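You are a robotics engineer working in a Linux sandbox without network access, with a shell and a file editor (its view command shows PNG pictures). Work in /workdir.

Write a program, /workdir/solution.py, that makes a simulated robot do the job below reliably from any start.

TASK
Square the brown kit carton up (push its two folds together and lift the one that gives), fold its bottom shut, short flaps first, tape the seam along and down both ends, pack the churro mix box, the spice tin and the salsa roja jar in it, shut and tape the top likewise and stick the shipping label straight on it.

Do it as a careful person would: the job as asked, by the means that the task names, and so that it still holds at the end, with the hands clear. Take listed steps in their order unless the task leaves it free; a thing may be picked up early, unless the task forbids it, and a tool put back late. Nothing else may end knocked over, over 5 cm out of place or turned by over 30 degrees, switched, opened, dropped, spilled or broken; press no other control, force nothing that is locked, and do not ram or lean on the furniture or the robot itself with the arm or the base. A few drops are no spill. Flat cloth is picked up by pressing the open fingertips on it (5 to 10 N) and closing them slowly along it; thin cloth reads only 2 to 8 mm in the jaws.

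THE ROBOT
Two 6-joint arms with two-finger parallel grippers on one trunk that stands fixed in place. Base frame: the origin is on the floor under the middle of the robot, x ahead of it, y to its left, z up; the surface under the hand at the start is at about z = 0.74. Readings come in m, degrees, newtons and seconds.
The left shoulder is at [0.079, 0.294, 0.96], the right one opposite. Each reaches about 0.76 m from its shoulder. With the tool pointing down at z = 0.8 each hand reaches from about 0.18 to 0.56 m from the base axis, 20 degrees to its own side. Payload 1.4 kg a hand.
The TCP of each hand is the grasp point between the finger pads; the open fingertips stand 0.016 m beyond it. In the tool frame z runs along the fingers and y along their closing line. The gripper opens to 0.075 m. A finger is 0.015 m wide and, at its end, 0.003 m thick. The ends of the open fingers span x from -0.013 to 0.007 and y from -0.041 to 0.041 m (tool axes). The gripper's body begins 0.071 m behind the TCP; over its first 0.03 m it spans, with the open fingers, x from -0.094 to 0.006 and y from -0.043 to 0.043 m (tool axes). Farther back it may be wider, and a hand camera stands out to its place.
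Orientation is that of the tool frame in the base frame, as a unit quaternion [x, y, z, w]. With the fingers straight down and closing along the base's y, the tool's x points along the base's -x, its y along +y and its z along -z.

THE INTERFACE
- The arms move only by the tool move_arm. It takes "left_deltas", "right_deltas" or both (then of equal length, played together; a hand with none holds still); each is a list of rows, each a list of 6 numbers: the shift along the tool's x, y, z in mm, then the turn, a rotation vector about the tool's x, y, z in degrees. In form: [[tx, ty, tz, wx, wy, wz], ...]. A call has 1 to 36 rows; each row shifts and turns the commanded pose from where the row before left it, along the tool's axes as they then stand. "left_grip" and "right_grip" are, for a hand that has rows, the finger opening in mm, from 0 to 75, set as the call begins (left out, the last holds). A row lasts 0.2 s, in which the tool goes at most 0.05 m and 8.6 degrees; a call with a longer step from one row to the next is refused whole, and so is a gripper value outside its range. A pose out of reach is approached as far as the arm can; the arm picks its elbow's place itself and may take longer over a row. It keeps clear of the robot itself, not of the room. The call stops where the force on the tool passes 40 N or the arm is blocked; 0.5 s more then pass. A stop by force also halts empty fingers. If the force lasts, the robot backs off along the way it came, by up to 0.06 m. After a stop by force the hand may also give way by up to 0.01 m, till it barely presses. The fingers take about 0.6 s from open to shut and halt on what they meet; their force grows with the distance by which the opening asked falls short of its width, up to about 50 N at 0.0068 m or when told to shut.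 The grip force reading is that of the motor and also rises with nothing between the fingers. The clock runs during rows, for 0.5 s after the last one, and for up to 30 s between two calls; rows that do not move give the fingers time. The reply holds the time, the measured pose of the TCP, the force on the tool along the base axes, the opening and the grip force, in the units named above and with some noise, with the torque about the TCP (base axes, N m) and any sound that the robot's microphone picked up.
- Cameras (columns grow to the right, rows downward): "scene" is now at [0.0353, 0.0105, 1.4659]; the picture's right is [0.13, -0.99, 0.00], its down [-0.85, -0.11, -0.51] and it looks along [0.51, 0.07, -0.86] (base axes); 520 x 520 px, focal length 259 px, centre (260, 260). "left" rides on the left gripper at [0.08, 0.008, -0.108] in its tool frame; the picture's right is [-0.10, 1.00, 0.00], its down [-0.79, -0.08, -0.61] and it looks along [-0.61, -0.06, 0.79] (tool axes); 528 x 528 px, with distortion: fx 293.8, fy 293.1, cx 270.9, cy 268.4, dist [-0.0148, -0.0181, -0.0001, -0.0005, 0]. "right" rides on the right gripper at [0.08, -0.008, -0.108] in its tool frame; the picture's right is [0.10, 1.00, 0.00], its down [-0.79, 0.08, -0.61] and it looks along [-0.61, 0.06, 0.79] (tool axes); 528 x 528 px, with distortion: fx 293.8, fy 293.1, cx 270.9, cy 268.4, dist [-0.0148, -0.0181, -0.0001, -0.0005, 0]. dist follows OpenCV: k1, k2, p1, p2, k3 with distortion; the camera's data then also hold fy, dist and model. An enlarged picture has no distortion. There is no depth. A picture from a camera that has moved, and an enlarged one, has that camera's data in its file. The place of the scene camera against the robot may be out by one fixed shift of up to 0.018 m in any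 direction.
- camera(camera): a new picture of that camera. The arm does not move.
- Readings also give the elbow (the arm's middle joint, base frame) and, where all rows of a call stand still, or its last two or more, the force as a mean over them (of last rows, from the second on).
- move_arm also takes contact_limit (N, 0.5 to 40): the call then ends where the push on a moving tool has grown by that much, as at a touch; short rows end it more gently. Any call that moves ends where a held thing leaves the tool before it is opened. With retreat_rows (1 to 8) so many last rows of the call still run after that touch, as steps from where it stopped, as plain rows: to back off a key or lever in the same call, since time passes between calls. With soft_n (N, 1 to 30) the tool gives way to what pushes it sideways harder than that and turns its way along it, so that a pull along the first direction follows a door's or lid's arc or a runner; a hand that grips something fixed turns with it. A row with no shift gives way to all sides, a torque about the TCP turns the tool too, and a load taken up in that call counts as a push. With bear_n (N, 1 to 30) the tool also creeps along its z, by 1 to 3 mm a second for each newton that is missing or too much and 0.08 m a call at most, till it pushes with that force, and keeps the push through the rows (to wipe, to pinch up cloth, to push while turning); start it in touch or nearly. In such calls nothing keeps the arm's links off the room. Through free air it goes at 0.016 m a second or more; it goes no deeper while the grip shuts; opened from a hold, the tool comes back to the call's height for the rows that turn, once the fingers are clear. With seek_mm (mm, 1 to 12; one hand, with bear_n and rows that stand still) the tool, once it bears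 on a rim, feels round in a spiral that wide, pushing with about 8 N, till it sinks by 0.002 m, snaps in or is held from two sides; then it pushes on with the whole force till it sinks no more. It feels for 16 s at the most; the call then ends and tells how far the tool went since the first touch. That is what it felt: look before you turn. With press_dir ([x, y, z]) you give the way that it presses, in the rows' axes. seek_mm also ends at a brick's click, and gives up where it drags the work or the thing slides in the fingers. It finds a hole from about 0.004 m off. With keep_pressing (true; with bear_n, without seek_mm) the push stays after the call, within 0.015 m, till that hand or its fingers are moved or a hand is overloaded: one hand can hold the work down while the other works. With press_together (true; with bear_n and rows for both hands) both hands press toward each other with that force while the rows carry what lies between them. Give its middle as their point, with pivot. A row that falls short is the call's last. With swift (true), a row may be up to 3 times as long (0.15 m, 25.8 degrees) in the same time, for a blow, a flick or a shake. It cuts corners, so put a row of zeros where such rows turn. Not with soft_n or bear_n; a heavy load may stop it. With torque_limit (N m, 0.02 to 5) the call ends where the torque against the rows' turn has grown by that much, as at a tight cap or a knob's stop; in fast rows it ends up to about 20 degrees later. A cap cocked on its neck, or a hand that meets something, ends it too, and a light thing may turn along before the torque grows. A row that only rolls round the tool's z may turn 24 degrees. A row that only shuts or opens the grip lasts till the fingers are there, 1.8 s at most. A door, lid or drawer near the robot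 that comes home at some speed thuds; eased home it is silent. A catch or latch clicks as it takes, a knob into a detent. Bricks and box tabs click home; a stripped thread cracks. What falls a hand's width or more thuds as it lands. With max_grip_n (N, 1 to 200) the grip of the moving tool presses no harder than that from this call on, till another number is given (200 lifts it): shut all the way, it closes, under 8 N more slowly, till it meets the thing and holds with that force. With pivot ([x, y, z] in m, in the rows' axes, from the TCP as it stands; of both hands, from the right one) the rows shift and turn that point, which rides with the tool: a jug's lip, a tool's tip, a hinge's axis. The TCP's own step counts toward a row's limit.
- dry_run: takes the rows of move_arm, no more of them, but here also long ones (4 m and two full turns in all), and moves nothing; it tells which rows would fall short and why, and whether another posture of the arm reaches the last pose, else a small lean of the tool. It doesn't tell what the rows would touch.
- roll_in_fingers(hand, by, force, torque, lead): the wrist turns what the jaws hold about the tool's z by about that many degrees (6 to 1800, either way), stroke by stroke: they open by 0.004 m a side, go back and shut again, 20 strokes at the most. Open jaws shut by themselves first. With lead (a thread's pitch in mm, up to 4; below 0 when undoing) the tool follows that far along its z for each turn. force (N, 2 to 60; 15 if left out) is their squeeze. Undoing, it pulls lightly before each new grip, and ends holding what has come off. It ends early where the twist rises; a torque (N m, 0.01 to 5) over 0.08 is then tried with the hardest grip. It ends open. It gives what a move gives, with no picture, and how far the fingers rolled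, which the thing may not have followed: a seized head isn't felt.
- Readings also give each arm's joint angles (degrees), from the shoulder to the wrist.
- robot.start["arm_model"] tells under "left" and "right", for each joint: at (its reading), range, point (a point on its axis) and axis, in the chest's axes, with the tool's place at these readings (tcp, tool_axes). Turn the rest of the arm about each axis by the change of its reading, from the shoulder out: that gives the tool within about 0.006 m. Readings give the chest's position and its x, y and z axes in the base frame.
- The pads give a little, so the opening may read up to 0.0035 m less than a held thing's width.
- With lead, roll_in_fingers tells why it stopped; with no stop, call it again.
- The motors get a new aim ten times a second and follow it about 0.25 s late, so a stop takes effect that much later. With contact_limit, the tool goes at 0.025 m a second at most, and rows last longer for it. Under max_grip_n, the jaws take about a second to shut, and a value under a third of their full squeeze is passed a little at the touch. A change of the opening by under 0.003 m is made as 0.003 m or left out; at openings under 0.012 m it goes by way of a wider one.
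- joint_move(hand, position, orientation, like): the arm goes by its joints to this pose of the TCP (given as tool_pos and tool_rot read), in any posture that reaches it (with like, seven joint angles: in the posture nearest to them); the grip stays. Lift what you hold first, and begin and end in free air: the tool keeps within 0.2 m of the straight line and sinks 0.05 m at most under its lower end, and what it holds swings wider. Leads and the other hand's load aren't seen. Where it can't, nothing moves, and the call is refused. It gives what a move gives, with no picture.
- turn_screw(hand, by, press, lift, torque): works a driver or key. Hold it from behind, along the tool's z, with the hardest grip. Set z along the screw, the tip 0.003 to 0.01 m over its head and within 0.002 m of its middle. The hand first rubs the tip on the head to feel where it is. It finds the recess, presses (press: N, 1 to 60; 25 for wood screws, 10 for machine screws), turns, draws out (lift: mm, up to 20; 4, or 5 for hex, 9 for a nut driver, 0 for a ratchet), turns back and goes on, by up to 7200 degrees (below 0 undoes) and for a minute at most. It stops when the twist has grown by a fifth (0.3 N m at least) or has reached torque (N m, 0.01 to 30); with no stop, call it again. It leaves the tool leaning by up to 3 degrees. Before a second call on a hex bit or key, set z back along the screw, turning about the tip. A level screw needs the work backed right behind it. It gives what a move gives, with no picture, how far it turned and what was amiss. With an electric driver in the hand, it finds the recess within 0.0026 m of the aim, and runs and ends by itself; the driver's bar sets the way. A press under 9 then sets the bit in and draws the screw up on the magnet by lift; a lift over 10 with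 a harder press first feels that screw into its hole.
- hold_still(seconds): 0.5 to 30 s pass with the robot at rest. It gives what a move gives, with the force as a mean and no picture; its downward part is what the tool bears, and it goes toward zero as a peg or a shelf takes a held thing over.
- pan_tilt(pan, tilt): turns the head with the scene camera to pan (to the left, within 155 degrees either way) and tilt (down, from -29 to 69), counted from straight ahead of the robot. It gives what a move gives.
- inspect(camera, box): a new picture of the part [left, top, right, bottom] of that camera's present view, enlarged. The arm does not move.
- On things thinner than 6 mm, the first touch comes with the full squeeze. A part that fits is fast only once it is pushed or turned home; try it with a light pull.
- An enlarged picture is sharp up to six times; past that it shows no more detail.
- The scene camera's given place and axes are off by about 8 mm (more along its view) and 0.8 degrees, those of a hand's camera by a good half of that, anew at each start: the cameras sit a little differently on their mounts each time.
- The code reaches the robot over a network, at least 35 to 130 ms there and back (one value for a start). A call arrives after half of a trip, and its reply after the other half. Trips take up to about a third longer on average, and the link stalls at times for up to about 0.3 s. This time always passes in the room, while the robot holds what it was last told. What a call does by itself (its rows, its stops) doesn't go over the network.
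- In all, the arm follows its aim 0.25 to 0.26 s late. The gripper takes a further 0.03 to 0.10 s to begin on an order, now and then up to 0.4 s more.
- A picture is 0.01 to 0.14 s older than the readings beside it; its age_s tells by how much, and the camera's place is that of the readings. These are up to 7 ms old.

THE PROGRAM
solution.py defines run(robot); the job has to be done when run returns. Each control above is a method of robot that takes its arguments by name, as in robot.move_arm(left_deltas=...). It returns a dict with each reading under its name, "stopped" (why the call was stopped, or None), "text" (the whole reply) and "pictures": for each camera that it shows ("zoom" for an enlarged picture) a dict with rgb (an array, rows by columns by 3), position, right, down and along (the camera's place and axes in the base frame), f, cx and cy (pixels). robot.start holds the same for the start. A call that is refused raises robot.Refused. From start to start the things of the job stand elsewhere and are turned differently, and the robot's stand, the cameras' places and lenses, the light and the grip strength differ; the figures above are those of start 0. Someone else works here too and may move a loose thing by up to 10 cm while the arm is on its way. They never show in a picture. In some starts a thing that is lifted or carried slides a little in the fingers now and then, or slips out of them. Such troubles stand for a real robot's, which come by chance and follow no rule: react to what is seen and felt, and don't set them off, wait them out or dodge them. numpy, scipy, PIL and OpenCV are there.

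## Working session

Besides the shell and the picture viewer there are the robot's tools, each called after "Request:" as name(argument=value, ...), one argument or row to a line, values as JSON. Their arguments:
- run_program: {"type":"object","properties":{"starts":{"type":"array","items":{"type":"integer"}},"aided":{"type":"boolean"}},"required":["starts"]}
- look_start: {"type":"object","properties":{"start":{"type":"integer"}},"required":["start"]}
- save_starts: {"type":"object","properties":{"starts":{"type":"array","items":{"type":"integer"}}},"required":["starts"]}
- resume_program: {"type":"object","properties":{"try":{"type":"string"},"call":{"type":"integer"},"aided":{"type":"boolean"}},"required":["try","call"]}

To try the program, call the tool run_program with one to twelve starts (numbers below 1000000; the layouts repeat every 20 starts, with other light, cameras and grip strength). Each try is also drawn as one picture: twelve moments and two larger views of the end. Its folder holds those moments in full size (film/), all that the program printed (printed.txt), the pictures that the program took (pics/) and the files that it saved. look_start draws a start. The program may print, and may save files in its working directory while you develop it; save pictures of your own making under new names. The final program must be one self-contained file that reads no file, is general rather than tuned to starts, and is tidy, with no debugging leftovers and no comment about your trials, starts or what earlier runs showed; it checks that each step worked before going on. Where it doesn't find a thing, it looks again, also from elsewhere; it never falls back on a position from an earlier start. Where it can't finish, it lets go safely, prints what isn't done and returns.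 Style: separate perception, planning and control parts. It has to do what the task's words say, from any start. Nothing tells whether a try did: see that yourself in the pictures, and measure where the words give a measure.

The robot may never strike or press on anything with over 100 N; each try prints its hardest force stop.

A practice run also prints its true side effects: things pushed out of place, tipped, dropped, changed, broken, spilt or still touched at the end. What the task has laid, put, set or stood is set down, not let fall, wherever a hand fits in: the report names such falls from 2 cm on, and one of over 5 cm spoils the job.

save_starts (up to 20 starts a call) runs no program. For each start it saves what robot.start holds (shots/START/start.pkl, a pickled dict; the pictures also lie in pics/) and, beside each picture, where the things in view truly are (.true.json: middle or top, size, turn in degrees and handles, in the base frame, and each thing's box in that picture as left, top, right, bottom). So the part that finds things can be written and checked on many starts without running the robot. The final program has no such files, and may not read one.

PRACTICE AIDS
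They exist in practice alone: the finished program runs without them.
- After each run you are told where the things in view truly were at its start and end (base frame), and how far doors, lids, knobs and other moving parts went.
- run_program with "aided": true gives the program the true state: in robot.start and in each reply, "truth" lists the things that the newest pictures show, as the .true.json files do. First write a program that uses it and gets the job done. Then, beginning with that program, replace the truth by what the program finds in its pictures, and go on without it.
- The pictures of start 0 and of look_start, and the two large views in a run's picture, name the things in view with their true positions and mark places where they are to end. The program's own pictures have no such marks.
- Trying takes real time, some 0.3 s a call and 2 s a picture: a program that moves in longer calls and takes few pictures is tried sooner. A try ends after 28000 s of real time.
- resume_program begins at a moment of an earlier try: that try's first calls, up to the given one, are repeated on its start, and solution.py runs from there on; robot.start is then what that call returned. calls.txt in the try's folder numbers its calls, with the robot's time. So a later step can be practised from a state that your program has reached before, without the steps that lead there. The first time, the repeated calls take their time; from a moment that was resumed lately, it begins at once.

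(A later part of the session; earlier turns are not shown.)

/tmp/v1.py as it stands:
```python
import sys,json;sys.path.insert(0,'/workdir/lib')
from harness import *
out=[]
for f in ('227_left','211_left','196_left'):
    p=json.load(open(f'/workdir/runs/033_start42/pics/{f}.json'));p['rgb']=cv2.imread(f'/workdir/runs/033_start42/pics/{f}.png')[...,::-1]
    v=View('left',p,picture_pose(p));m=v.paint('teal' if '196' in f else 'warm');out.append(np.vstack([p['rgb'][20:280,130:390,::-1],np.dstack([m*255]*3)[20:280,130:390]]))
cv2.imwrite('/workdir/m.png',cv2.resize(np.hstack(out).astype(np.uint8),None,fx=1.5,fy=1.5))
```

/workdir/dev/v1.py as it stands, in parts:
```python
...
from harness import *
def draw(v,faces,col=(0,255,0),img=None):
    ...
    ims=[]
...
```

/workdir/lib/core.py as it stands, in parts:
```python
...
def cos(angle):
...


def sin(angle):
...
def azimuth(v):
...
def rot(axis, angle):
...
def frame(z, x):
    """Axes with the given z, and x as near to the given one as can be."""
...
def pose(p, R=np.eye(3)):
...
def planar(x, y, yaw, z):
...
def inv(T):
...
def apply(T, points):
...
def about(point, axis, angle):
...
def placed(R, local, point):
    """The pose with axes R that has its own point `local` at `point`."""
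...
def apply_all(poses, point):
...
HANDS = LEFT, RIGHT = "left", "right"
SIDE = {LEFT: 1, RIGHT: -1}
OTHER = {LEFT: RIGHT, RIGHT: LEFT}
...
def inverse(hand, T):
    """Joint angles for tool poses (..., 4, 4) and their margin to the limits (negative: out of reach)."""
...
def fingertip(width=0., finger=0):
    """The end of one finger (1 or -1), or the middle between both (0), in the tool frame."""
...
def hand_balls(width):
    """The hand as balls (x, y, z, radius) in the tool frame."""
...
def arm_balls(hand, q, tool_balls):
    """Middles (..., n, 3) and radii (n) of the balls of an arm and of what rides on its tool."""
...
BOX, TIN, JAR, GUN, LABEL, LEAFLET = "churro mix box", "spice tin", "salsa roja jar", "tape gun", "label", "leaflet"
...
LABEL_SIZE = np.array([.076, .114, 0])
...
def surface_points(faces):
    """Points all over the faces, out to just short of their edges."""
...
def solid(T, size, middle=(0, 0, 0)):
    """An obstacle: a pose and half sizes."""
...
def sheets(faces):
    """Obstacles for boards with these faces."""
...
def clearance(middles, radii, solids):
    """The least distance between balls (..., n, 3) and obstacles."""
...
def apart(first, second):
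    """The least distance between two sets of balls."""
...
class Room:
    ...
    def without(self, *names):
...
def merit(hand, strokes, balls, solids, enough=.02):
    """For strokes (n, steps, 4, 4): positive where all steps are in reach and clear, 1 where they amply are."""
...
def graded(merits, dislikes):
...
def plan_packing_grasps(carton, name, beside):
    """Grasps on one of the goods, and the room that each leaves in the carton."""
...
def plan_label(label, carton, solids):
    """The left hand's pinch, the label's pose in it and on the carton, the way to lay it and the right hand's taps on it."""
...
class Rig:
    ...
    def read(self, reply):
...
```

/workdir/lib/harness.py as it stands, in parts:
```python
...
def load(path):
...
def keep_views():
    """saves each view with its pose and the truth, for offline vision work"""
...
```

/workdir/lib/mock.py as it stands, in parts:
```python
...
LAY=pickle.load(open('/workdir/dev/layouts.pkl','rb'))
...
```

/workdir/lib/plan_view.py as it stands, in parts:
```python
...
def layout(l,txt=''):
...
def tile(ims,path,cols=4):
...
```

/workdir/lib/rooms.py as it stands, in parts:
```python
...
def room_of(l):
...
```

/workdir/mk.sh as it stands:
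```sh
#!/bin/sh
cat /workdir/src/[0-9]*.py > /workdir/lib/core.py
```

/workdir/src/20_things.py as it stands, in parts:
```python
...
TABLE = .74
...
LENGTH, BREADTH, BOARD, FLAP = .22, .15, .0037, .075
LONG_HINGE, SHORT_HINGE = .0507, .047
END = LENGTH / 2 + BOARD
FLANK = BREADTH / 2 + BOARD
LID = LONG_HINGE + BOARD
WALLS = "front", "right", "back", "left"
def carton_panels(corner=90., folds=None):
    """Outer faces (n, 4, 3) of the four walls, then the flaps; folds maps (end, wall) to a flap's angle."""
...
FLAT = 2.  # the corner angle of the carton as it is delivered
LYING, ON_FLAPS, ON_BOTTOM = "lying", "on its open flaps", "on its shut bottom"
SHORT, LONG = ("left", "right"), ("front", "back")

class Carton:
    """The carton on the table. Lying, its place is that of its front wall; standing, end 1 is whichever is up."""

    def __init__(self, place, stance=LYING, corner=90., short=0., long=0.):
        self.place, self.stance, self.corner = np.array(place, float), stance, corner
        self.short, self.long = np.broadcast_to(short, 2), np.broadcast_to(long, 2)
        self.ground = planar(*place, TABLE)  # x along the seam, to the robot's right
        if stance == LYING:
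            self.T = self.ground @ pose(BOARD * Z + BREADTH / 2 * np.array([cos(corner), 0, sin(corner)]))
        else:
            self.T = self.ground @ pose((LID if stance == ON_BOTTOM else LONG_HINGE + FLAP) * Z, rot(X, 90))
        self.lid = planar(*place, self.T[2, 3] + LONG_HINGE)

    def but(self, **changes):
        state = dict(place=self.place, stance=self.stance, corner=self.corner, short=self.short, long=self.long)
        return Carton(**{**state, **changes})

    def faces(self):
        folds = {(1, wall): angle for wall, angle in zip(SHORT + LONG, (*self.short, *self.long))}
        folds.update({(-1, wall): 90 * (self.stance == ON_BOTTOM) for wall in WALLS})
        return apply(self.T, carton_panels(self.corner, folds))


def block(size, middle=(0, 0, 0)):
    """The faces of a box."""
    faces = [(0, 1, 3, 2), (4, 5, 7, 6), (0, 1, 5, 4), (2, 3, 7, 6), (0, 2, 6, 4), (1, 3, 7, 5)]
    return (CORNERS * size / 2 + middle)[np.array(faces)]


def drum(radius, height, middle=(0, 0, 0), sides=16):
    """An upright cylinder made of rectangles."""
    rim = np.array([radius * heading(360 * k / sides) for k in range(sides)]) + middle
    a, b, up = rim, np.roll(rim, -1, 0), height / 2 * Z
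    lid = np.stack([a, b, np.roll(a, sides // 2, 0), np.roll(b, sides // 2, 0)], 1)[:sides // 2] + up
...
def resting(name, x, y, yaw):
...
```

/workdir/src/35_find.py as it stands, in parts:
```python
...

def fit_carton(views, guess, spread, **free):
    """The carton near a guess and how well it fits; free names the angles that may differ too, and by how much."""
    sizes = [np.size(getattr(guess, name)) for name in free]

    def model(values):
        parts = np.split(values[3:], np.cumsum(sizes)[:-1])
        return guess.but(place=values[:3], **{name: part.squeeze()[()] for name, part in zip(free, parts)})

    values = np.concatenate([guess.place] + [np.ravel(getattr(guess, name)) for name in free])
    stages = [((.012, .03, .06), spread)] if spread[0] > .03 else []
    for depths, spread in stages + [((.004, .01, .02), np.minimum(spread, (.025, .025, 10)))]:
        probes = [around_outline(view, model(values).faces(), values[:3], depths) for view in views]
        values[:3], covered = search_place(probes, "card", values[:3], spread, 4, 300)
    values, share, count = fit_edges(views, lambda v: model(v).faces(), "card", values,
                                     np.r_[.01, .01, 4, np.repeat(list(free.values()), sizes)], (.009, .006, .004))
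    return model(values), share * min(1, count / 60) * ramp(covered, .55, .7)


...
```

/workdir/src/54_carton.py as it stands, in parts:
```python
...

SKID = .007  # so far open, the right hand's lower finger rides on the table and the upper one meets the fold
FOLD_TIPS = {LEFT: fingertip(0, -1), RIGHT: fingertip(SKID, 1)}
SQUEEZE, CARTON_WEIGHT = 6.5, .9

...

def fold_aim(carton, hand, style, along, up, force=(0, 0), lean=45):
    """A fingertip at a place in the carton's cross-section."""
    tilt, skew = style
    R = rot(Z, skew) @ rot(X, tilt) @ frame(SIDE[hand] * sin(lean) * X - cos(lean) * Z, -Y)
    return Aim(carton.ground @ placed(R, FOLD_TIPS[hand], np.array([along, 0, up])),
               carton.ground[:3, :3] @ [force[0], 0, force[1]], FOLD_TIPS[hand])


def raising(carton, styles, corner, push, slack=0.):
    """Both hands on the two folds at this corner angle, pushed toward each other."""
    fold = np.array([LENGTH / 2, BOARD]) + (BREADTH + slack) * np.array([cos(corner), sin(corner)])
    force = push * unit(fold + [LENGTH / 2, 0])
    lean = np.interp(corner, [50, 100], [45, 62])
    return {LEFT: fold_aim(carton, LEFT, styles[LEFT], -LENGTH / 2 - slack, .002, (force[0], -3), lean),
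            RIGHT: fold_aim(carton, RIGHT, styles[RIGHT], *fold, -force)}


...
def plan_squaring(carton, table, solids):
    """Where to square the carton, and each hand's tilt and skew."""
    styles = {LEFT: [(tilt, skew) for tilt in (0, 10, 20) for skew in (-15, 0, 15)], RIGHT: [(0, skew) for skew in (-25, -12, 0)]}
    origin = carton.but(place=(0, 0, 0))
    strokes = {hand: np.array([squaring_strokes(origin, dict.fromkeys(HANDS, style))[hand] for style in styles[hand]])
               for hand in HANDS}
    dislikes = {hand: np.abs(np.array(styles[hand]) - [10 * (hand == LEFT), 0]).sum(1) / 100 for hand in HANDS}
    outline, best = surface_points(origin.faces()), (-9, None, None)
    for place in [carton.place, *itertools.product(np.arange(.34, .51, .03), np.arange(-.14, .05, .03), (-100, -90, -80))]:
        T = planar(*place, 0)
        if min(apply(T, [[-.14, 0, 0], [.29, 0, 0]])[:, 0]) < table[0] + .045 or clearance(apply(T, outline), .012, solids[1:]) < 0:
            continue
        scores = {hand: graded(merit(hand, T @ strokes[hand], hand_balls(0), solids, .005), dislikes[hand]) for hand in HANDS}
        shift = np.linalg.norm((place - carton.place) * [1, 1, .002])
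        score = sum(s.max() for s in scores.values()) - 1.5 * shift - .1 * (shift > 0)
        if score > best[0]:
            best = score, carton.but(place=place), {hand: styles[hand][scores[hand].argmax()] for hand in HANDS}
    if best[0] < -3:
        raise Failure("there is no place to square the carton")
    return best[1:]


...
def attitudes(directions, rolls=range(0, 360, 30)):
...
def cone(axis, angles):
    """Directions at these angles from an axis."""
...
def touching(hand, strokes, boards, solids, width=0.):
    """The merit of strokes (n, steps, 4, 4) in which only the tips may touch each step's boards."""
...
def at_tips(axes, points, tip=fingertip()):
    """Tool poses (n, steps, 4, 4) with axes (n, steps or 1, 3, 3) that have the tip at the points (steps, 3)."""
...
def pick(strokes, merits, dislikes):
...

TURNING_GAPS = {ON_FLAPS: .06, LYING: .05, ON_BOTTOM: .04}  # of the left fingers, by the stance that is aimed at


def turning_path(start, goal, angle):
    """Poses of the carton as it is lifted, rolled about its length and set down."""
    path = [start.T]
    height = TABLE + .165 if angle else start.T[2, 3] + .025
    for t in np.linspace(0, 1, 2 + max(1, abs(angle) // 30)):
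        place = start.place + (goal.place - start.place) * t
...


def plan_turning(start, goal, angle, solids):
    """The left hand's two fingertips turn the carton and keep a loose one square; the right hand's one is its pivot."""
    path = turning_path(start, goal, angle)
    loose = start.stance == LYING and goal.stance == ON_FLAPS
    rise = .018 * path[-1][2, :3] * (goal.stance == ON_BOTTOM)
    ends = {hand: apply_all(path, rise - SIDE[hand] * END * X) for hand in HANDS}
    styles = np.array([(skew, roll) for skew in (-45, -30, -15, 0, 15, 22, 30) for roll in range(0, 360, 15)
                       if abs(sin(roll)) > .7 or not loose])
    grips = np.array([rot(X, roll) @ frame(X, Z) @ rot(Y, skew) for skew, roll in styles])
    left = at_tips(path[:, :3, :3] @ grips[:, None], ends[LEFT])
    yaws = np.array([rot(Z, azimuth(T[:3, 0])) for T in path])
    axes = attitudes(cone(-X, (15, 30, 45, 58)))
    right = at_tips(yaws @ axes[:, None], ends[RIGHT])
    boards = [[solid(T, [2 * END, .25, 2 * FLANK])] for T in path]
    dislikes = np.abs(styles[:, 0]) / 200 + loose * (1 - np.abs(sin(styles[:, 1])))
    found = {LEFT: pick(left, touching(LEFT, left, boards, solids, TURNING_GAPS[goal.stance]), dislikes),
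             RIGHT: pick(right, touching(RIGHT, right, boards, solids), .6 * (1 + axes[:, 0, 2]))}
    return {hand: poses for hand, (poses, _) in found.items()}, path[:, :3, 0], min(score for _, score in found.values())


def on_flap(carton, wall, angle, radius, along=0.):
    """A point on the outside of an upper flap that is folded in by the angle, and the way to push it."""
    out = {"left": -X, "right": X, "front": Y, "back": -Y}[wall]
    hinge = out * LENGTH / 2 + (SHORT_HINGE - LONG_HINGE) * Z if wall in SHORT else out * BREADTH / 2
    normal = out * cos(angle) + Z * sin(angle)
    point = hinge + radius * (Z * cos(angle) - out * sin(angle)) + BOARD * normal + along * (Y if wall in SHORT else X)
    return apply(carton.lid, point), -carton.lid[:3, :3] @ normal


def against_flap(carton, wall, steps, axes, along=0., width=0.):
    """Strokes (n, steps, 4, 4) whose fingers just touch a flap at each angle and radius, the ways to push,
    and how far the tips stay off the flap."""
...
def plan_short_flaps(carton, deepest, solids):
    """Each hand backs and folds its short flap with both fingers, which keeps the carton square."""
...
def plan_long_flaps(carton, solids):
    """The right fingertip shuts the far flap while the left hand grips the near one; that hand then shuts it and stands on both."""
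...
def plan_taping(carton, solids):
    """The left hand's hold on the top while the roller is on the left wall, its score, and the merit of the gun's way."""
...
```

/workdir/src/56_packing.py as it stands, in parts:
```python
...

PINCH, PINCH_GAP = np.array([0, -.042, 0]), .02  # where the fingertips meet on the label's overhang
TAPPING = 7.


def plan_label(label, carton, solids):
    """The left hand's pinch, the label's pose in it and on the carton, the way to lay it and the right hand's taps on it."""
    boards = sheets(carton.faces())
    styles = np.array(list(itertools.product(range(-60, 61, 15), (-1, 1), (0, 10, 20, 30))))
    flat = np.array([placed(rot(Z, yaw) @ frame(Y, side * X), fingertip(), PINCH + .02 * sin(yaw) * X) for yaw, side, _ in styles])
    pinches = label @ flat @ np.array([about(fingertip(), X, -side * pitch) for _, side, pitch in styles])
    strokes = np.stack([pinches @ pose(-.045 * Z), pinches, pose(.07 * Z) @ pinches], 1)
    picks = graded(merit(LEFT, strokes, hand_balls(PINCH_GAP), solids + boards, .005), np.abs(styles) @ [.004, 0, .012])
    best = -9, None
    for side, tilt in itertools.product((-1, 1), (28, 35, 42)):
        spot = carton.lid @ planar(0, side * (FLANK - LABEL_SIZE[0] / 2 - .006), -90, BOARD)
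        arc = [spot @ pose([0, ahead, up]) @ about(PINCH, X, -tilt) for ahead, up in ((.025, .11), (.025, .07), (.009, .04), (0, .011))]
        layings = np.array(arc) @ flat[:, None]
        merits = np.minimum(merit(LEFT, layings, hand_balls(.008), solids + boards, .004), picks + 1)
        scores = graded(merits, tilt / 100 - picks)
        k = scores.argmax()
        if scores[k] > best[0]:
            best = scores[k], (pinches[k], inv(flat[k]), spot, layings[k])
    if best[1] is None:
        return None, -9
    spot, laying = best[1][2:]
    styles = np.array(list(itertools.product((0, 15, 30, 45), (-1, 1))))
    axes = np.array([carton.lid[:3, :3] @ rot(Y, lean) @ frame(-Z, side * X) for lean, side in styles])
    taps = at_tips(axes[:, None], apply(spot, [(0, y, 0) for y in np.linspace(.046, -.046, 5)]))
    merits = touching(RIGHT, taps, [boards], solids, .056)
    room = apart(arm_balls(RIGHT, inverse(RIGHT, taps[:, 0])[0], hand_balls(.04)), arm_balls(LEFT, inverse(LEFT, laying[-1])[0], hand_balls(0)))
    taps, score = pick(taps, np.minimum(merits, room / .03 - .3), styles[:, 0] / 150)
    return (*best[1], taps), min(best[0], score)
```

View /tmp/a.png

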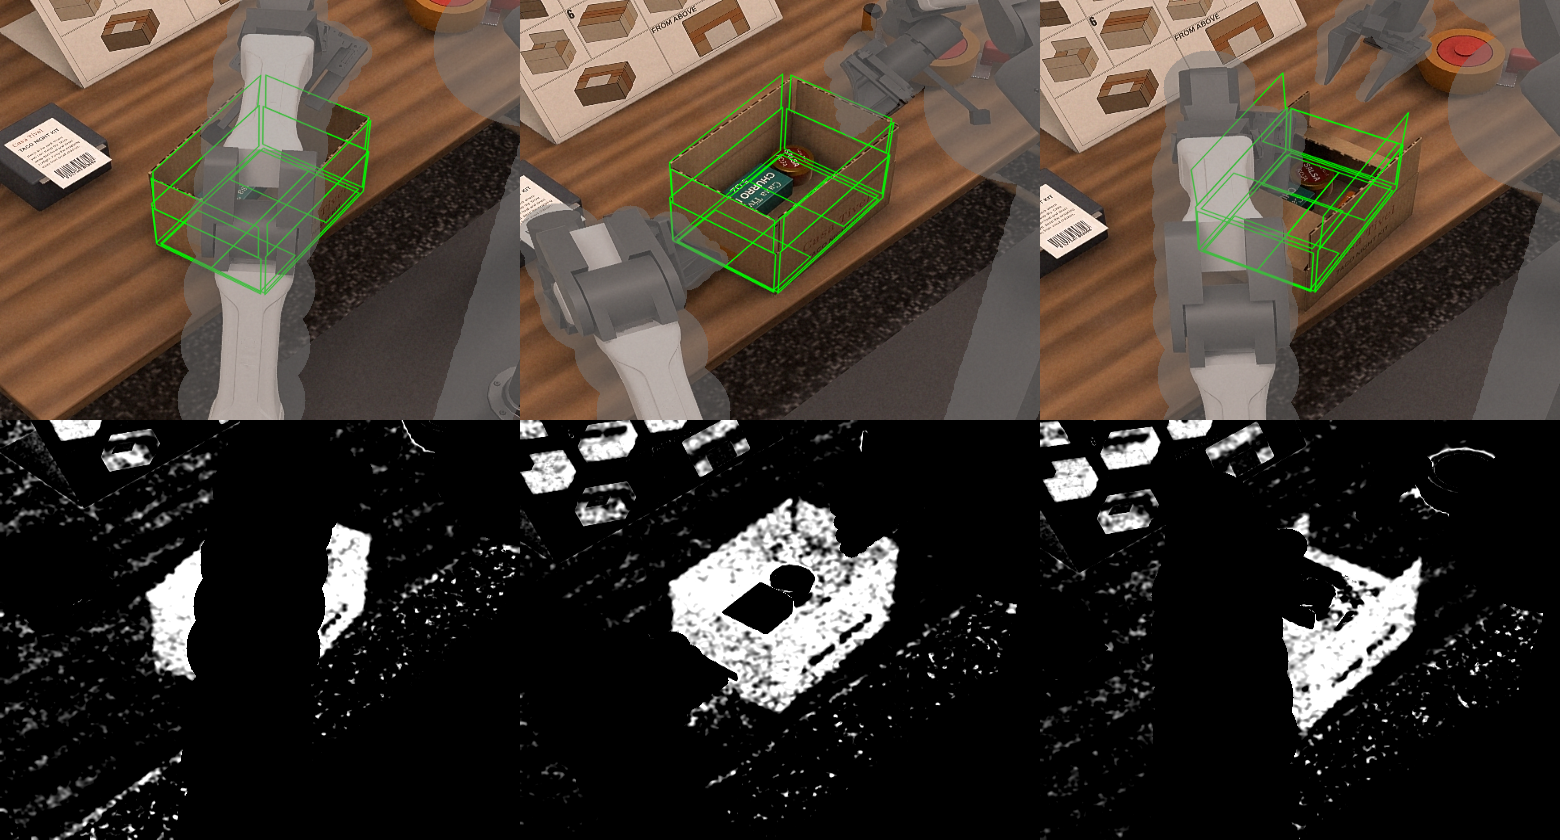

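```bash
cd /workdir && python - <<'E'
import sys;sys.path.insert(0,'/workdir/lib')
from plan_view import *
import pickle
L=pickle.load(open('/workdir/dev/layouts.pkl','rb'))
tile([cv2.resize(layout(L[s],str(s))[20:300,:480],(384,224),interpolation=cv2.INTER_AREA) for s in range(12)],'/tmp/a.png',4)
for s in range(12): print(s,np.round(L[s]['table'],2),np.round(L[s]['carton'],2),np.round(L[s]['things'][LABEL],2),np.round(L[s]['leaflet'],2))
E
```

```text
0 [ 0.22  0.53 -0.7 ] [  0.37  -0.08 -73.  ] [  0.58   0.18 -97.  ] [  0.68  -0.15 -85.29]
1 [ 0.25  0.43 -0.83] [  0.5   -0.14 -88.  ] [  0.62   0.09 -77.  ] [  0.66  -0.22 -97.2 ]
2 [ 0.33  0.38 -0.87] [  0.5   -0.18 -90.  ] [ 6.2e-01  8.0e-02 -9.0e+01] [  0.78  -0.28 -90.85]
3 [ 0.21  0.35 -0.85] [  0.38  -0.14 -61.  ] [  0.54   0.08 -70.  ] [  0.67  -0.3  -94.73]
4 [ 0.23  0.51 -0.68] [  0.34  -0.08 -74.  ] [  0.58   0.19 -97.  ] [  0.68  -0.14 -82.29]
5 [ 0.37  0.29 -0.96] [  0.52  -0.22 -65.  ] [  0.71   0.   -63.  ] [   0.86   -0.33 -104.13]
6 [ 0.36  0.36 -0.87] [  0.5   -0.17 -98.  ] [ 6.8e-01  8.0e-02 -9.5e+01] [  0.85  -0.23 -82.45]
7 [ 0.29  0.45 -0.78] [  0.43  -0.08 -72.  ] [   0.63    0.14 -116.  ] [  0.78  -0.2  -87.83]
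8 [ 0.27  0.27 -0.98] [  0.51  -0.25 -91.  ] [ 6.0e-01 -5.0e-02 -8.9e+01] [  0.7   -0.37 -94.38]
9 [ 0.27  0.37 -0.87] [  0.5   -0.21 -73.  ] [ 6.3e-01  5.0e-02 -9.3e+01] [  0.8   -0.17 -84.77]
10 [ 0.2   0.46 -0.77] [  0.32  -0.1  -77.  ] [   0.5     0.18 -124.  ] [  0.74  -0.1  -78.04]
11 [ 0.31  0.29 -0.94] [   0.52   -0.2  -106.  ] [ 6.5e-01  3.0e-02 -7.4e+01] [  0.81  -0.27 -96.09]
```

View /tmp/a.png

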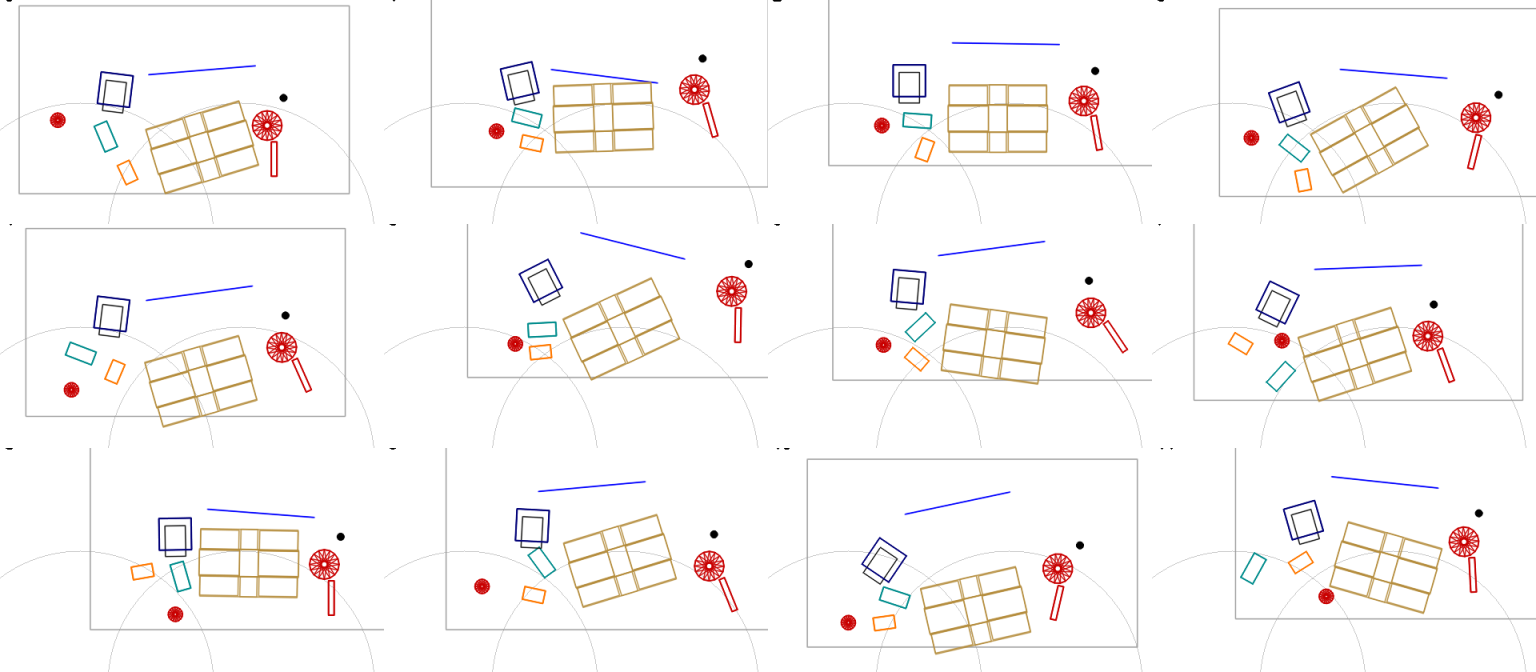

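```bash
cd /workdir
./lg 033 42 | head -20; ./tr 033 start42 'pack' 120 | cut -d' ' -f1,3- | grep -E 'stroke|grip' | head -24
```

```text
{'churro mix box': '[573 276 -90]' 'spice tin': '[368 295 0]' 'salsa roja jar': '[466 175 -90]' 'tape gun': '[412 -645 30]' 'label': '[605 74 -90]'}
[157 279s] flipped fit 0.29 [394 -67 -80] [2 -0] [-5 14] true [367 -43 -86] [0 0 1 1]
[158 279s] checkpoint flipped
grasp 0.8958712561525926 0.005471584062951836 0.010846355399375139 0.34871284985740897
room [0.008 0.009 0.02 0.022 0.025 0.025 0.025]
[170 303s] churro mix box '[-6 45 26]' 181.0 0 [-24 39 26]
[171 303s] chu fit 0.40 [382 -54 -78] [1 -1] [1 4] true [391 -53 -78] [-1 -0 1 1]
[172 303s] checkpoint chu
grasp 1.387255954158595 0.00987255954158595 0.00987255954158595 1.0
room [0.008 0.009 0.01 0.014 0.025 0.025 0.025]
[184 325s] spice tin '[45 -37 23]' 10.0 0 [40 -40 23]
[185 325s] spi fit 0.56 [383 -55 -79] [-0 -0] [2 1] true [391 -53 -78] [-1 -0 1 1]
[186 325s] checkpoint spi
grasp 1.2022981210742862 0.008022981210742863 0.008022981210742863 1.0
Traceback most recent call last:
 File "/workdir/lib/harness.py" line 53 in main
 try: bodySPY
 File "solution.py" line 13 in body
 b.packn;t=trn
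 File "/workdir/lib/core.py" line 2047 in pack
161 pack/take/stroke L lag[1 -2 -8] F[2 9 -1] w75 | [444 -38 792] -86 90 c88 [0 0 1 1]  
162 pack/take/grip L lag[2 -2 -2] F[-1 -3 0] w52 | [444 -38 792] -86 90 c88 [0 0 1 1]  
163 pack/take/stroke L lag[2 3 -1] F[-1 -8 -2] w52 | [444 -38 792] -86 90 c88 [0 0 1 1]  
166 body/pack/stroke L lag[-0 3 16] F[-1 -1 0] w51 | [459 -34 792] -80 90 c88 [-1 -0 1 1]  
167 body/pack/stroke L lag[0 -1 -0] F[-11 -4 -2] w51 | [459 -34 792] -80 90 c88 [-1 -0 1 1]  
168 body/pack/stroke L lag[2 -1 2] F[0 0 -1] w51 | [466 -37 792] -78 90 c88 [-1 -0 1 1]  
169 body/pack/grip L lag[2 -0 3] F[-2 -1 -0] w63 | [466 -37 792] -78 90 c88 [-1 -0 1 1]  
170 body/pack/stroke L lag[0 1 -6] F[-3 -2 -2] w63 | [466 -37 792] -78 90 c88 [-1 -0 1 1]  
175 pack/take/stroke L lag[0 -1 -1] F[-0 -3 1] w75 | [466 -37 792] -78 90 c88 [-1 -0 1 1]  
176 pack/take/grip L lag[1 -0 -1] F[1 -0 0] w50 | [466 -37 792] -78 90 c88 [-1 -0 1 1]  
177 pack/take/stroke L lag[0 -3 -4] F[-0 1 -3] w50 | [466 -37 792] -78 90 c88 [-1 -0 1 1]  
180 body/pack/stroke L lag[1 1 1] F[2 1 0] w50 | [466 -37 792] -78 90 c88 [-1 -0 1 1]  
181 body/pack/stroke L lag[1 -0 1] F[-7 -7 -1] w50 | [466 -37 792] -78 90 c88 [-1 -0 1 1]  
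182 body/pack/stroke L lag[0 1 4] F[2 3 0] w50 | [466 -37 792] -78 90 c88 [-1 -0 1 1]  
183 body/pack/grip L lag[0 1 4] F[0 -1 0] w61 | [466 -37 792] -78 90 c88 [-1 -0 1 1]  
184 body/pack/stroke L lag[1 1 0] F[-7 -5 -3] w61 | [466 -37 792] -78 90 c88 [-1 -0 1 1]  
```

```bash
cd /workdir && python - <<'E'
p='src/20_things.py';s=open(p).read()
a=s.index('class Carton:');b=s.index('def block(')
s=s[:a]+'''class Carton:
    """The carton on the table. Lying, its place is that of its front wall; standing, end 1 is whichever is up.

    short and long are the angles of the flaps at end 1, base is that of all flaps at the other end.
    """

    def __init__(self, place, stance=LYING, corner=90., short=0., long=0., base=0.):
        self.place, self.stance, self.corner = np.array(place, float), stance, corner
        self.short, self.long = np.broadcast_to(short, 2), np.broadcast_to(long, 2)
        self.base = 90. if stance == ON_BOTTOM else base
        self.loose = self.base < 45 and self.long.min() < 45
        self.ground = planar(*place, TABLE)  # x along the seam, to the robot's right
        if stance == LYING:
            self.T = self.ground @ pose(BOARD * Z + BREADTH / 2 * np.array([cos(corner), 0, sin(corner)]))
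        else:
            self.T = self.ground @ pose((LID if stance == ON_BOTTOM else LONG_HINGE + FLAP) * Z, rot(X, 90))
        self.lid = planar(*place, self.T[2, 3] + LONG_HINGE)

    def but(self, **changes):
        state = {name: getattr(self, name) for name in ("place", "stance", "corner", "short", "long", "base")}
        return Carton(**{**state, **changes})

    def faces(self):
        folds = {(1, wall): angle for wall, angle in zip(SHORT + LONG, (*self.short, *self.long))}
        folds.update({(-1, wall): self.base for wall in WALLS})
        return apply(self.T, carton_panels(self.corner, folds))

    def off(self, place):
        """How far it is from a place; a degree counts as two millimetres."""
        return np.linalg.norm((self.place - place) * [1, 1, .002])


'''+s[b:]
open(p,'w').write(s)

p='src/35_find.py';s=open(p).read()
s=s.replace('''def fit_carton(views, guess, spread, **free):
    """The carton near a guess and how well it fits; free names the angles that may differ too, and by how much."""
''','''def play(carton):
    """The angles of the carton that may differ from what is believed, and by about how much."""
    if carton.corner == FLAT:
        return {}
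    if carton.stance == LYING or carton.long.min() > 45:
        return dict(corner=7 if carton.loose else 1.5)
    return dict(corner=4 if carton.loose else 1.5, short=10 if carton.short.min() > 30 else 2, long=2)


def fit_carton(views, guess, spread):
    """The carton near a guess and how well it fits."""
    free = play(guess)
''')
open(p,'w').write(s)

p='src/54_carton.py';s=open(p).read()
a=s.index('TURNING_GAPS = ');b=s.index('def turning_path')
s=s[:a]+'TURNING_GAPS = .07, .055, .04  # of the left fingers\n\n\n'+s[b:]
a=s.index('def plan_turning(');b=s.index('def on_flap(')
s=s[:a]+'''def plan_turning(start, goal, angle, solids):
    """The left hand's two fingertips turn the carton and keep a loose one square; the right hand's one is its pivot."""
    path = turning_path(start, goal, angle)
    rise = .018 * path[-1][2, :3] * (goal.stance == ON_BOTTOM)
    ends = {hand: apply_all(path, rise - SIDE[hand] * END * X) for hand in HANDS}
    boards = [[solid(T, [2 * END, .25, 2 * FLANK])] for T in path]
    styles = np.array([(skew, roll) for skew in (-45, -30, -15, 0, 15, 22, 30) for roll in range(0, 360, 15)
                       if abs(sin(roll)) > .7 or not start.loose])
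    grips = np.array([rot(X, roll) @ frame(X, Z) @ rot(Y, skew) for skew, roll in styles])
    left = at_tips(path[:, :3, :3] @ grips[:, None], ends[LEFT])
    dislikes = np.abs(styles[:, 0]) / 200 + start.loose * (1 - np.abs(sin(styles[:, 1])))
    picks = [(*pick(left, touching(LEFT, left, boards, solids, width), dislikes + 15 * (TURNING_GAPS[0] - width)), width)
             for width in TURNING_GAPS]
    left, left_score, width = max(picks, key=lambda found: found[1])
    yaws = np.array([rot(Z, azimuth(T[:3, 0])) for T in path])
    axes = attitudes(cone(-X, (15, 30, 45, 58)))
    right = at_tips(yaws @ axes[:, None], ends[RIGHT])
    on_edge = np.abs(axes[:, 0, 0]) < .2
    right, right_score = pick(right, touching(RIGHT, right, boards, solids), .6 * (1 + axes[:, 0, 2]) + .3 * on_edge)
    return ({LEFT: left, RIGHT: right}, path[:, :3, 0], width), min(left_score, right_score)


def plan_turning_over(start, goal, solids):
    """The carton halfway from standing bottom up to standing on its bottom, and the angle of both quarter turns."""
    place = (start.place + goal.place) / 2
    ways = [(Carton(place, short=90, long=90), -90), (Carton(place, base=90), 90)]
    scores = [min(plan_turning(*ends, angle, solids)[1] for ends in ((start, lying), (lying, goal))) for lying, angle in ways]
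    return ways[np.argmax(scores)], max(scores)


'''+s[b:]
s=s.replace('''        shift = np.linalg.norm((place - carton.place) * [1, 1, .002])
''','''        shift = carton.off(place)
''')
s=s.replace('SQUEEZE, CARTON_WEIGHT = 6.5, .9','SQUEEZE, CARTON_WEIGHT = 10., .9')
s=s.replace('SKID = .007 ','SKID = .006 ').replace('force=(0, 0), lean=45):','force=(0, 0), lean=51):').replace('[50, 100], [45, 62])','[50, 100], [51, 62])')
open(p,'w').write(s)
E
./mk.sh; cat > dev/p1.py <<'E'
import os;os.environ['OMP_NUM_THREADS']=os.environ['OPENBLAS_NUM_THREADS']='1'
import sys;sys.path.insert(0,'/workdir/lib')
from rooms import *
import time
f=lambda *a:' '.join('%5.2f'%x for x in a)
for s in map(int,sys.argv[1:]):
    l=LAY[s];S=room_of(l).without();fr=l['table'][0];t=time.time()
    c,st=plan_squaring(Carton(l['carton'],corner=FLAT),l['table'],S)
    P=np.array((max(.425,fr+.105),-.165,-82));F=Carton(P,ON_FLAPS);B=Carton(P,ON_BOTTOM);t1=time.time()
    tu=[plan_turning(Carton(c.place),F,a,S) for a in (-90,90)]
    print(s,'sq',c.place,'P',P,'turn',f(tu[0][1],tu[1][1]),tu[0][0][2],'short',f(plan_short_flaps(F,140,S)[2],plan_short_flaps(B,133,S)[2]),'long',f(plan_long_flaps(F,S)[1],plan_long_flaps(B,S)[1]),
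      'tape',f(*plan_taping(F.but(place=P-[0,0,7]),S)[1:],*plan_taping(B.but(place=P-[0,0,7]),S)[1:]),'label',f(plan_label(resting(LABEL,*l['things'][LABEL]),B.but(short=90,long=90),S[:-1])[1]),'t %.1f %.1f'%(t1-t,time.time()-t1),flush=True)
E
python dev/p1.py 0 1 2 3 4 5 > /tmp/o1 & python dev/p1.py 6 7 8 9 10 11 > /tmp/o2; wait; cat /tmp/o1 /tmp/o2 | sed 's/  */ /g'
```

```text
0 sq [ 0.37 -0.08 -90. ] P [ 0.42 -0.17 -82. ] turn 0.24 0.32 0.07 short -0.17 0.05 long 0.43 0.43 tape 0.75 1.00 0.91 0.53 label 0.90 t 0.5 1.5
1 sq [ 0.43 -0.11 -100. ] P [ 0.42 -0.17 -82. ] turn 0.79 0.02 0.07 short -0.17 0.05 long 0.43 0.43 tape 0.75 1.00 0.91 0.53 label 0.91 t 0.4 1.5
2 sq [ 0.43 -0.11 -100. ] P [ 0.43 -0.17 -82. ] turn 0.79 0.02 0.07 short -0.19 0.03 long 0.43 0.43 tape 0.75 1.00 0.91 0.56 label 0.90 t 0.2 1.3
3 sq [ 0.37 -0.08 -90. ] P [ 0.42 -0.17 -82. ] turn 0.24 0.32 0.07 short -0.17 0.05 long 0.43 0.43 tape 0.75 1.00 0.91 0.53 label 0.39 t 0.3 1.4
4 sq [ 0.34 -0.08 -90. ] P [ 0.42 -0.17 -82. ] turn -0.15 0.32 0.07 short -0.17 0.05 long 0.43 0.43 tape 0.75 1.00 0.91 0.53 label 0.90 t 0.6 1.5
5 sq [ 0.49 -0.08 -100. ] P [ 0.48 -0.17 -82. ] turn 0.82 -9.00 0.07 short -0.31 -0.03 long 0.09 0.28 tape 0.75 1.00 0.83 0.81 label -9.00 t 0.2 1.0
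6 sq [ 0.46 -0.11 -100. ] P [ 0.47 -0.17 -82. ] turn 0.79 -9.00 0.07 short -0.24 -0.03 long 0.26 0.43 tape 0.75 1.00 0.83 0.75 label 0.90 t 0.2 1.3
7 sq [ 0.4 -0.05 -90. ] P [ 0.42 -0.17 -82. ] turn 0.58 0.32 0.07 short -0.17 0.05 long 0.43 0.43 tape 0.75 1.00 0.91 0.53 label 0.90 t 0.4 1.6
8 sq [ 0.4 -0.14 -100. ] P [ 0.42 -0.17 -82. ] turn 0.63 0.15 0.07 short -0.17 0.05 long 0.43 0.43 tape 0.75 1.00 0.91 0.53 label 0.49 t 0.3 1.3
9 sq [ 0.43 -0.11 -100. ] P [ 0.42 -0.17 -82. ] turn 0.79 0.02 0.07 short -0.17 0.05 long 0.43 0.43 tape 0.75 1.00 0.91 0.53 label 0.90 t 0.4 1.4
10 sq [ 0.34 -0.08 -90. ] P [ 0.42 -0.17 -82. ] turn -0.15 0.32 0.07 short -0.17 0.05 long 0.43 0.43 tape 0.75 1.00 0.91 0.47 label 0.90 t 0.4 1.6
11 sq [ 0.46 -0.11 -100. ] P [ 0.42 -0.17 -82. ] turn 0.79 -9.00 0.07 short -0.17 0.05 long 0.43 0.43 tape 0.75 1.00 0.91 0.53 label 0.40 t 0.3 1.4
```

```bash
cd /workdir && cat > dev/p2.py <<'E'
import os;os.environ['OMP_NUM_THREADS']=os.environ['OPENBLAS_NUM_THREADS']='1'
import sys;sys.path.insert(0,'/workdir/lib')
from rooms import *
import time
f=lambda *a:' '.join('%5.2f'%x for x in a)
for s in map(int,sys.argv[1:]):
    l=LAY[s];S=room_of(l).without();fr=l['table'][0]
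    P=np.array((max(.425,fr+.105),-.165,-82));F=Carton(P,ON_FLAPS,short=90,long=90);B=Carton(P,ON_BOTTOM)
    for K in itertools.product([max(.39,fr+.1)],(-.08,-.04,0),(-90,-78)):
        c=Carton(K,ON_BOTTOM);t=time.time()
        (ly,a),sc=plan_turning_over(F,c,S);sh=plan_turning(c,B,0,S);w=[plan_turning(*e,a,S)[0][2]*1e3 for e in((F,ly),(ly,c))]
        rooms=[plan_packing_grasps(c,n,[])[1] for n in GOODS]
        print(s,np.array(K),'clr %.3f'%clearance(surface_points(c.faces()),0,S[1:]),'flip',a,f(sc),w,'shift',f(sh[1]),'room',[(int(r.max()*1e3),int((r>.003).sum())) for r in rooms],'label',f(plan_label(resting(LABEL,*l['things'][LABEL]),c.but(short=90,long=90),S[:-1])[1]),flush=True)
E
python dev/p2.py 5 8 > /tmp/o1 & python dev/p2.py 10 6 > /tmp/o2; wait; cat /tmp/o1 /tmp/o2 | sed 's/  */ /g'
```

```text
5 [ 0.47 -0.08 -90. ] clr 0.092 flip 90 0.69 [70.0, 70.0] shift 0.92 room [(2, 0), (9, 7), (12, 3)] label -9.00
5 [ 0.47 -0.08 -78. ] clr 0.107 flip 90 0.75 [70.0, 70.0] shift 0.92 room [(-2, 0), (8, 9), (12, 3)] label -9.00
5 [ 0.47 -0.04 -90. ] clr 0.092 flip 90 0.74 [70.0, 70.0] shift 0.92 room [(14, 4), (8, 7), (12, 3)] label -9.00
5 [ 0.47 -0.04 -78. ] clr 0.099 flip 90 0.61 [70.0, 70.0] shift 0.92 room [(9, 3), (9, 10), (12, 3)] label -9.00
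5 [ 0.47 0. -90. ] clr 0.091 flip 90 0.81 [70.0, 70.0] shift 0.92 room [(14, 4), (7, 5), (12, 3)] label -9.00
5 [ 0.47 0. -78. ] clr 0.090 flip 90 0.61 [70.0, 70.0] shift 0.92 room [(14, 3), (9, 11), (12, 3)] label -9.00
8 [ 0.39 -0.08 -90. ] clr 0.069 flip 90 0.61 [70.0, 70.0] shift 0.92 room [(14, 3), (9, 12), (12, 3)] label -9.00
8 [ 0.39 -0.08 -78. ] clr 0.065 flip 90 0.68 [70.0, 70.0] shift 0.92 room [(12, 3), (10, 12), (12, 3)] label -9.00
8 [ 0.39 -0.04 -90. ] clr 0.069 flip 90 0.68 [70.0, 70.0] shift 0.92 room [(14, 3), (9, 9), (12, 3)] label -9.00
8 [ 0.39 -0.04 -78. ] clr 0.057 flip 90 0.55 [70.0, 70.0] shift 0.92 room [(13, 3), (9, 12), (12, 3)] label -9.00
8 [ 0.39 0. -90. ] clr 0.069 flip 90 0.61 [70.0, 70.0] shift 0.92 room [(14, 4), (8, 8), (12, 3)] label -9.00
8 [ 0.39 0. -78. ] clr 0.049 flip 90 0.45 [70.0, 70.0] shift 0.92 room [(13, 3), (9, 12), (12, 3)] label -9.00
10 [ 0.39 -0.08 -90. ] clr 0.086 flip 90 0.61 [70.0, 70.0] shift 0.92 room [(14, 3), (9, 12), (12, 3)] label 0.90
10 [ 0.39 -0.08 -78. ] clr 0.090 flip 90 0.61 [70.0, 70.0] shift 0.92 room [(12, 3), (10, 12), (12, 3)] label 0.90
10 [ 0.39 -0.04 -90. ] clr 0.053 flip 90 0.68 [70.0, 70.0] shift 0.92 room [(14, 3), (9, 9), (12, 3)] label 0.90
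10 [ 0.39 -0.04 -78. ] clr 0.056 flip 90 0.55 [70.0, 70.0] shift 0.92 room [(13, 3), (9, 12), (12, 3)] label 0.90
10 [ 0.39 0. -90. ] clr 0.020 flip 90 0.14 [70.0, 70.0] shift 0.88 room [(14, 4), (8, 8), (12, 3)] label 0.90
10 [ 0.39 0. -78. ] clr 0.023 flip -90 -0.08 [70.0, 55.0] shift 0.92 room [(13, 3), (9, 12), (12, 3)] label 0.90
6 [ 0.46 -0.08 -90. ] clr 0.086 flip 90 0.71 [70.0, 70.0] shift 0.92 room [(5, 3), (8, 7), (12, 3)] label 0.90
6 [ 0.46 -0.08 -78. ] clr 0.108 flip 90 0.78 [70.0, 70.0] shift 0.92 room [(0, 0), (9, 10), (12, 3)] label 0.90
6 [ 0.46 -0.04 -90. ] clr 0.085 flip 90 0.61 [70.0, 70.0] shift 0.92 room [(13, 4), (8, 6), (12, 3)] label 0.80
6 [ 0.46 -0.04 -78. ] clr 0.099 flip -90 0.61 [70.0, 70.0] shift 0.92 room [(11, 3), (9, 11), (12, 3)] label 0.90
6 [ 0.46 0. -90. ] clr 0.084 flip 90 0.82 [70.0, 70.0] shift 0.92 room [(14, 4), (7, 5), (12, 3)] label 0.53
6 [ 0.46 0. -78. ] clr 0.091 flip -90 0.61 [70.0, 70.0] shift 0.92 room [(14, 3), (9, 12), (12, 3)] label 0.86
```

```bash
cd /workdir && python - <<'E'
p='src/56_packing.py';s=open(p).read()
a=s.index('PINCH, PINCH_GAP')
s=s[:a]+'''PINCH, PINCH_GAP = np.array([0, -.042, 0]), .02  # where the fingertips meet on the label's overhang
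TAPPING = 7.


def plan_label(hand, label, carton, solids):
    """The hand's pinch on the label, the label's pose on the carton, the way to lay it and the other hand's taps on it."""
    boards, other = sheets(carton.faces()), OTHER[hand]
    styles = np.array(list(itertools.product(range(-60, 61, 15), (-1, 1), (0, 10, 20, 30))))
    flat = np.array([placed(rot(Z, yaw) @ frame(Y, side * X), fingertip(), PINCH + .02 * sin(yaw) * X) for yaw, side, _ in styles])
    pinches = flat @ np.array([about(fingertip(), X, -side * pitch) for _, side, pitch in styles])
    strokes = label @ np.stack([pinches @ pose(-.045 * Z), pinches, pose(.07 * Z) @ pinches], 1)
    picks = graded(merit(hand, strokes, hand_balls(PINCH_GAP), solids + boards, .005), np.abs(styles) @ [.004, 0, .012])
    best = -9, None
    for side, tilt in itertools.product((-1, 1), (28, 35, 42)):
        spot = carton.lid @ planar(0, side * (FLANK - LABEL_SIZE[0] / 2 - .003), -90 * SIDE[hand], BOARD)
        arc = [spot @ pose([0, ahead, up]) @ about(PINCH, X, -tilt) for ahead, up in ((.025, .11), (.025, .07), (.009, .04), (0, .011))]
        layings = np.array(arc) @ flat[:, None]
        scores = graded(np.minimum(merit(hand, layings, hand_balls(.008), solids + boards, .004), picks + 1), tilt / 100 - picks)
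        k = scores.argmax()
        if scores[k] > best[0]:
            best = scores[k], (pinches[k], inv(flat[k]), spot, layings[k])
    if best[1] is None:
        return None, -9
    spot, laying = best[1][2:]
    styles = np.array(list(itertools.product((0, 15, 30, 45), (-1, 1))))
    axes = np.array([carton.lid[:3, :3] @ rot(Y, SIDE[hand] * lean) @ frame(-Z, side * X) for lean, side in styles])
    taps = at_tips(axes[:, None], apply(spot, [(0, y, 0) for y in np.linspace(.046, -.046, 5)]))
    merits = touching(other, taps, [boards], solids, .056)
    room = apart(arm_balls(other, inverse(other, taps[:, 0])[0], hand_balls(.04)), arm_balls(hand, inverse(hand, laying[-1])[0], hand_balls(0)))
    taps, score = pick(taps, np.minimum(merits, room / .03 - .3), styles[:, 0] / 150)
    return (hand, *best[1], taps), min(best[0], score)
'''
open(p,'w').write(s)
E
./mk.sh; cat > dev/p3.py <<'E'
import os;os.environ['OMP_NUM_THREADS']=os.environ['OPENBLAS_NUM_THREADS']='1'
import sys;sys.path.insert(0,'/workdir/lib')
from rooms import *
for s in range(12):
    l=LAY[s];S=room_of(l).without();fr=l['table'][0];x=max(.425,fr+.105)
    print(s,[['%.2f'%plan_label(h,resting(LABEL,*l['things'][LABEL]),Carton(P,ON_BOTTOM,short=90,long=90),S[:-1])[1] for h in HANDS] for P in ((x,-.165,-89),(x,-.165,-75),(x,-.035,-88),(x,-.2,-65))])
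E
python dev/p3.py | tr -d "',"
```

```text
0 [[0.90 0.61] [1.00 -9.00] [0.90 0.49] [0.85 -9.00]]
1 [[0.90 0.61] [1.00 0.61] [-9.00 -9.00] [0.85 0.61]]
2 [[0.90 -9.00] [1.00 0.61] [0.86 -9.00] [0.85 -9.00]]
3 [[0.30 0.61] [0.97 0.61] [-9.00 -9.00] [0.85 0.04]]
4 [[0.90 0.61] [0.90 -9.00] [0.90 0.41] [0.85 -9.00]]
5 [[-9.00 -9.00] [-9.00 -9.00] [-9.00 -9.00] [0.56 -9.00]]
6 [[0.90 0.61] [0.90 -9.00] [0.84 -9.00] [0.85 -9.00]]
7 [[0.90 -9.00] [0.90 -9.00] [0.90 -9.00] [0.85 -9.00]]
8 [[0.80 -9.00] [-0.16 -9.00] [-9.00 -9.00] [0.89 -9.00]]
9 [[0.90 0.61] [1.00 0.61] [-9.00 -9.00] [0.85 -9.00]]
10 [[0.90 -9.00] [0.90 -9.00] [0.90 -9.00] [0.85 -9.00]]
11 [[0.30 -9.00] [0.40 0.39] [-9.00 -9.00] [0.85 0.61]]
```

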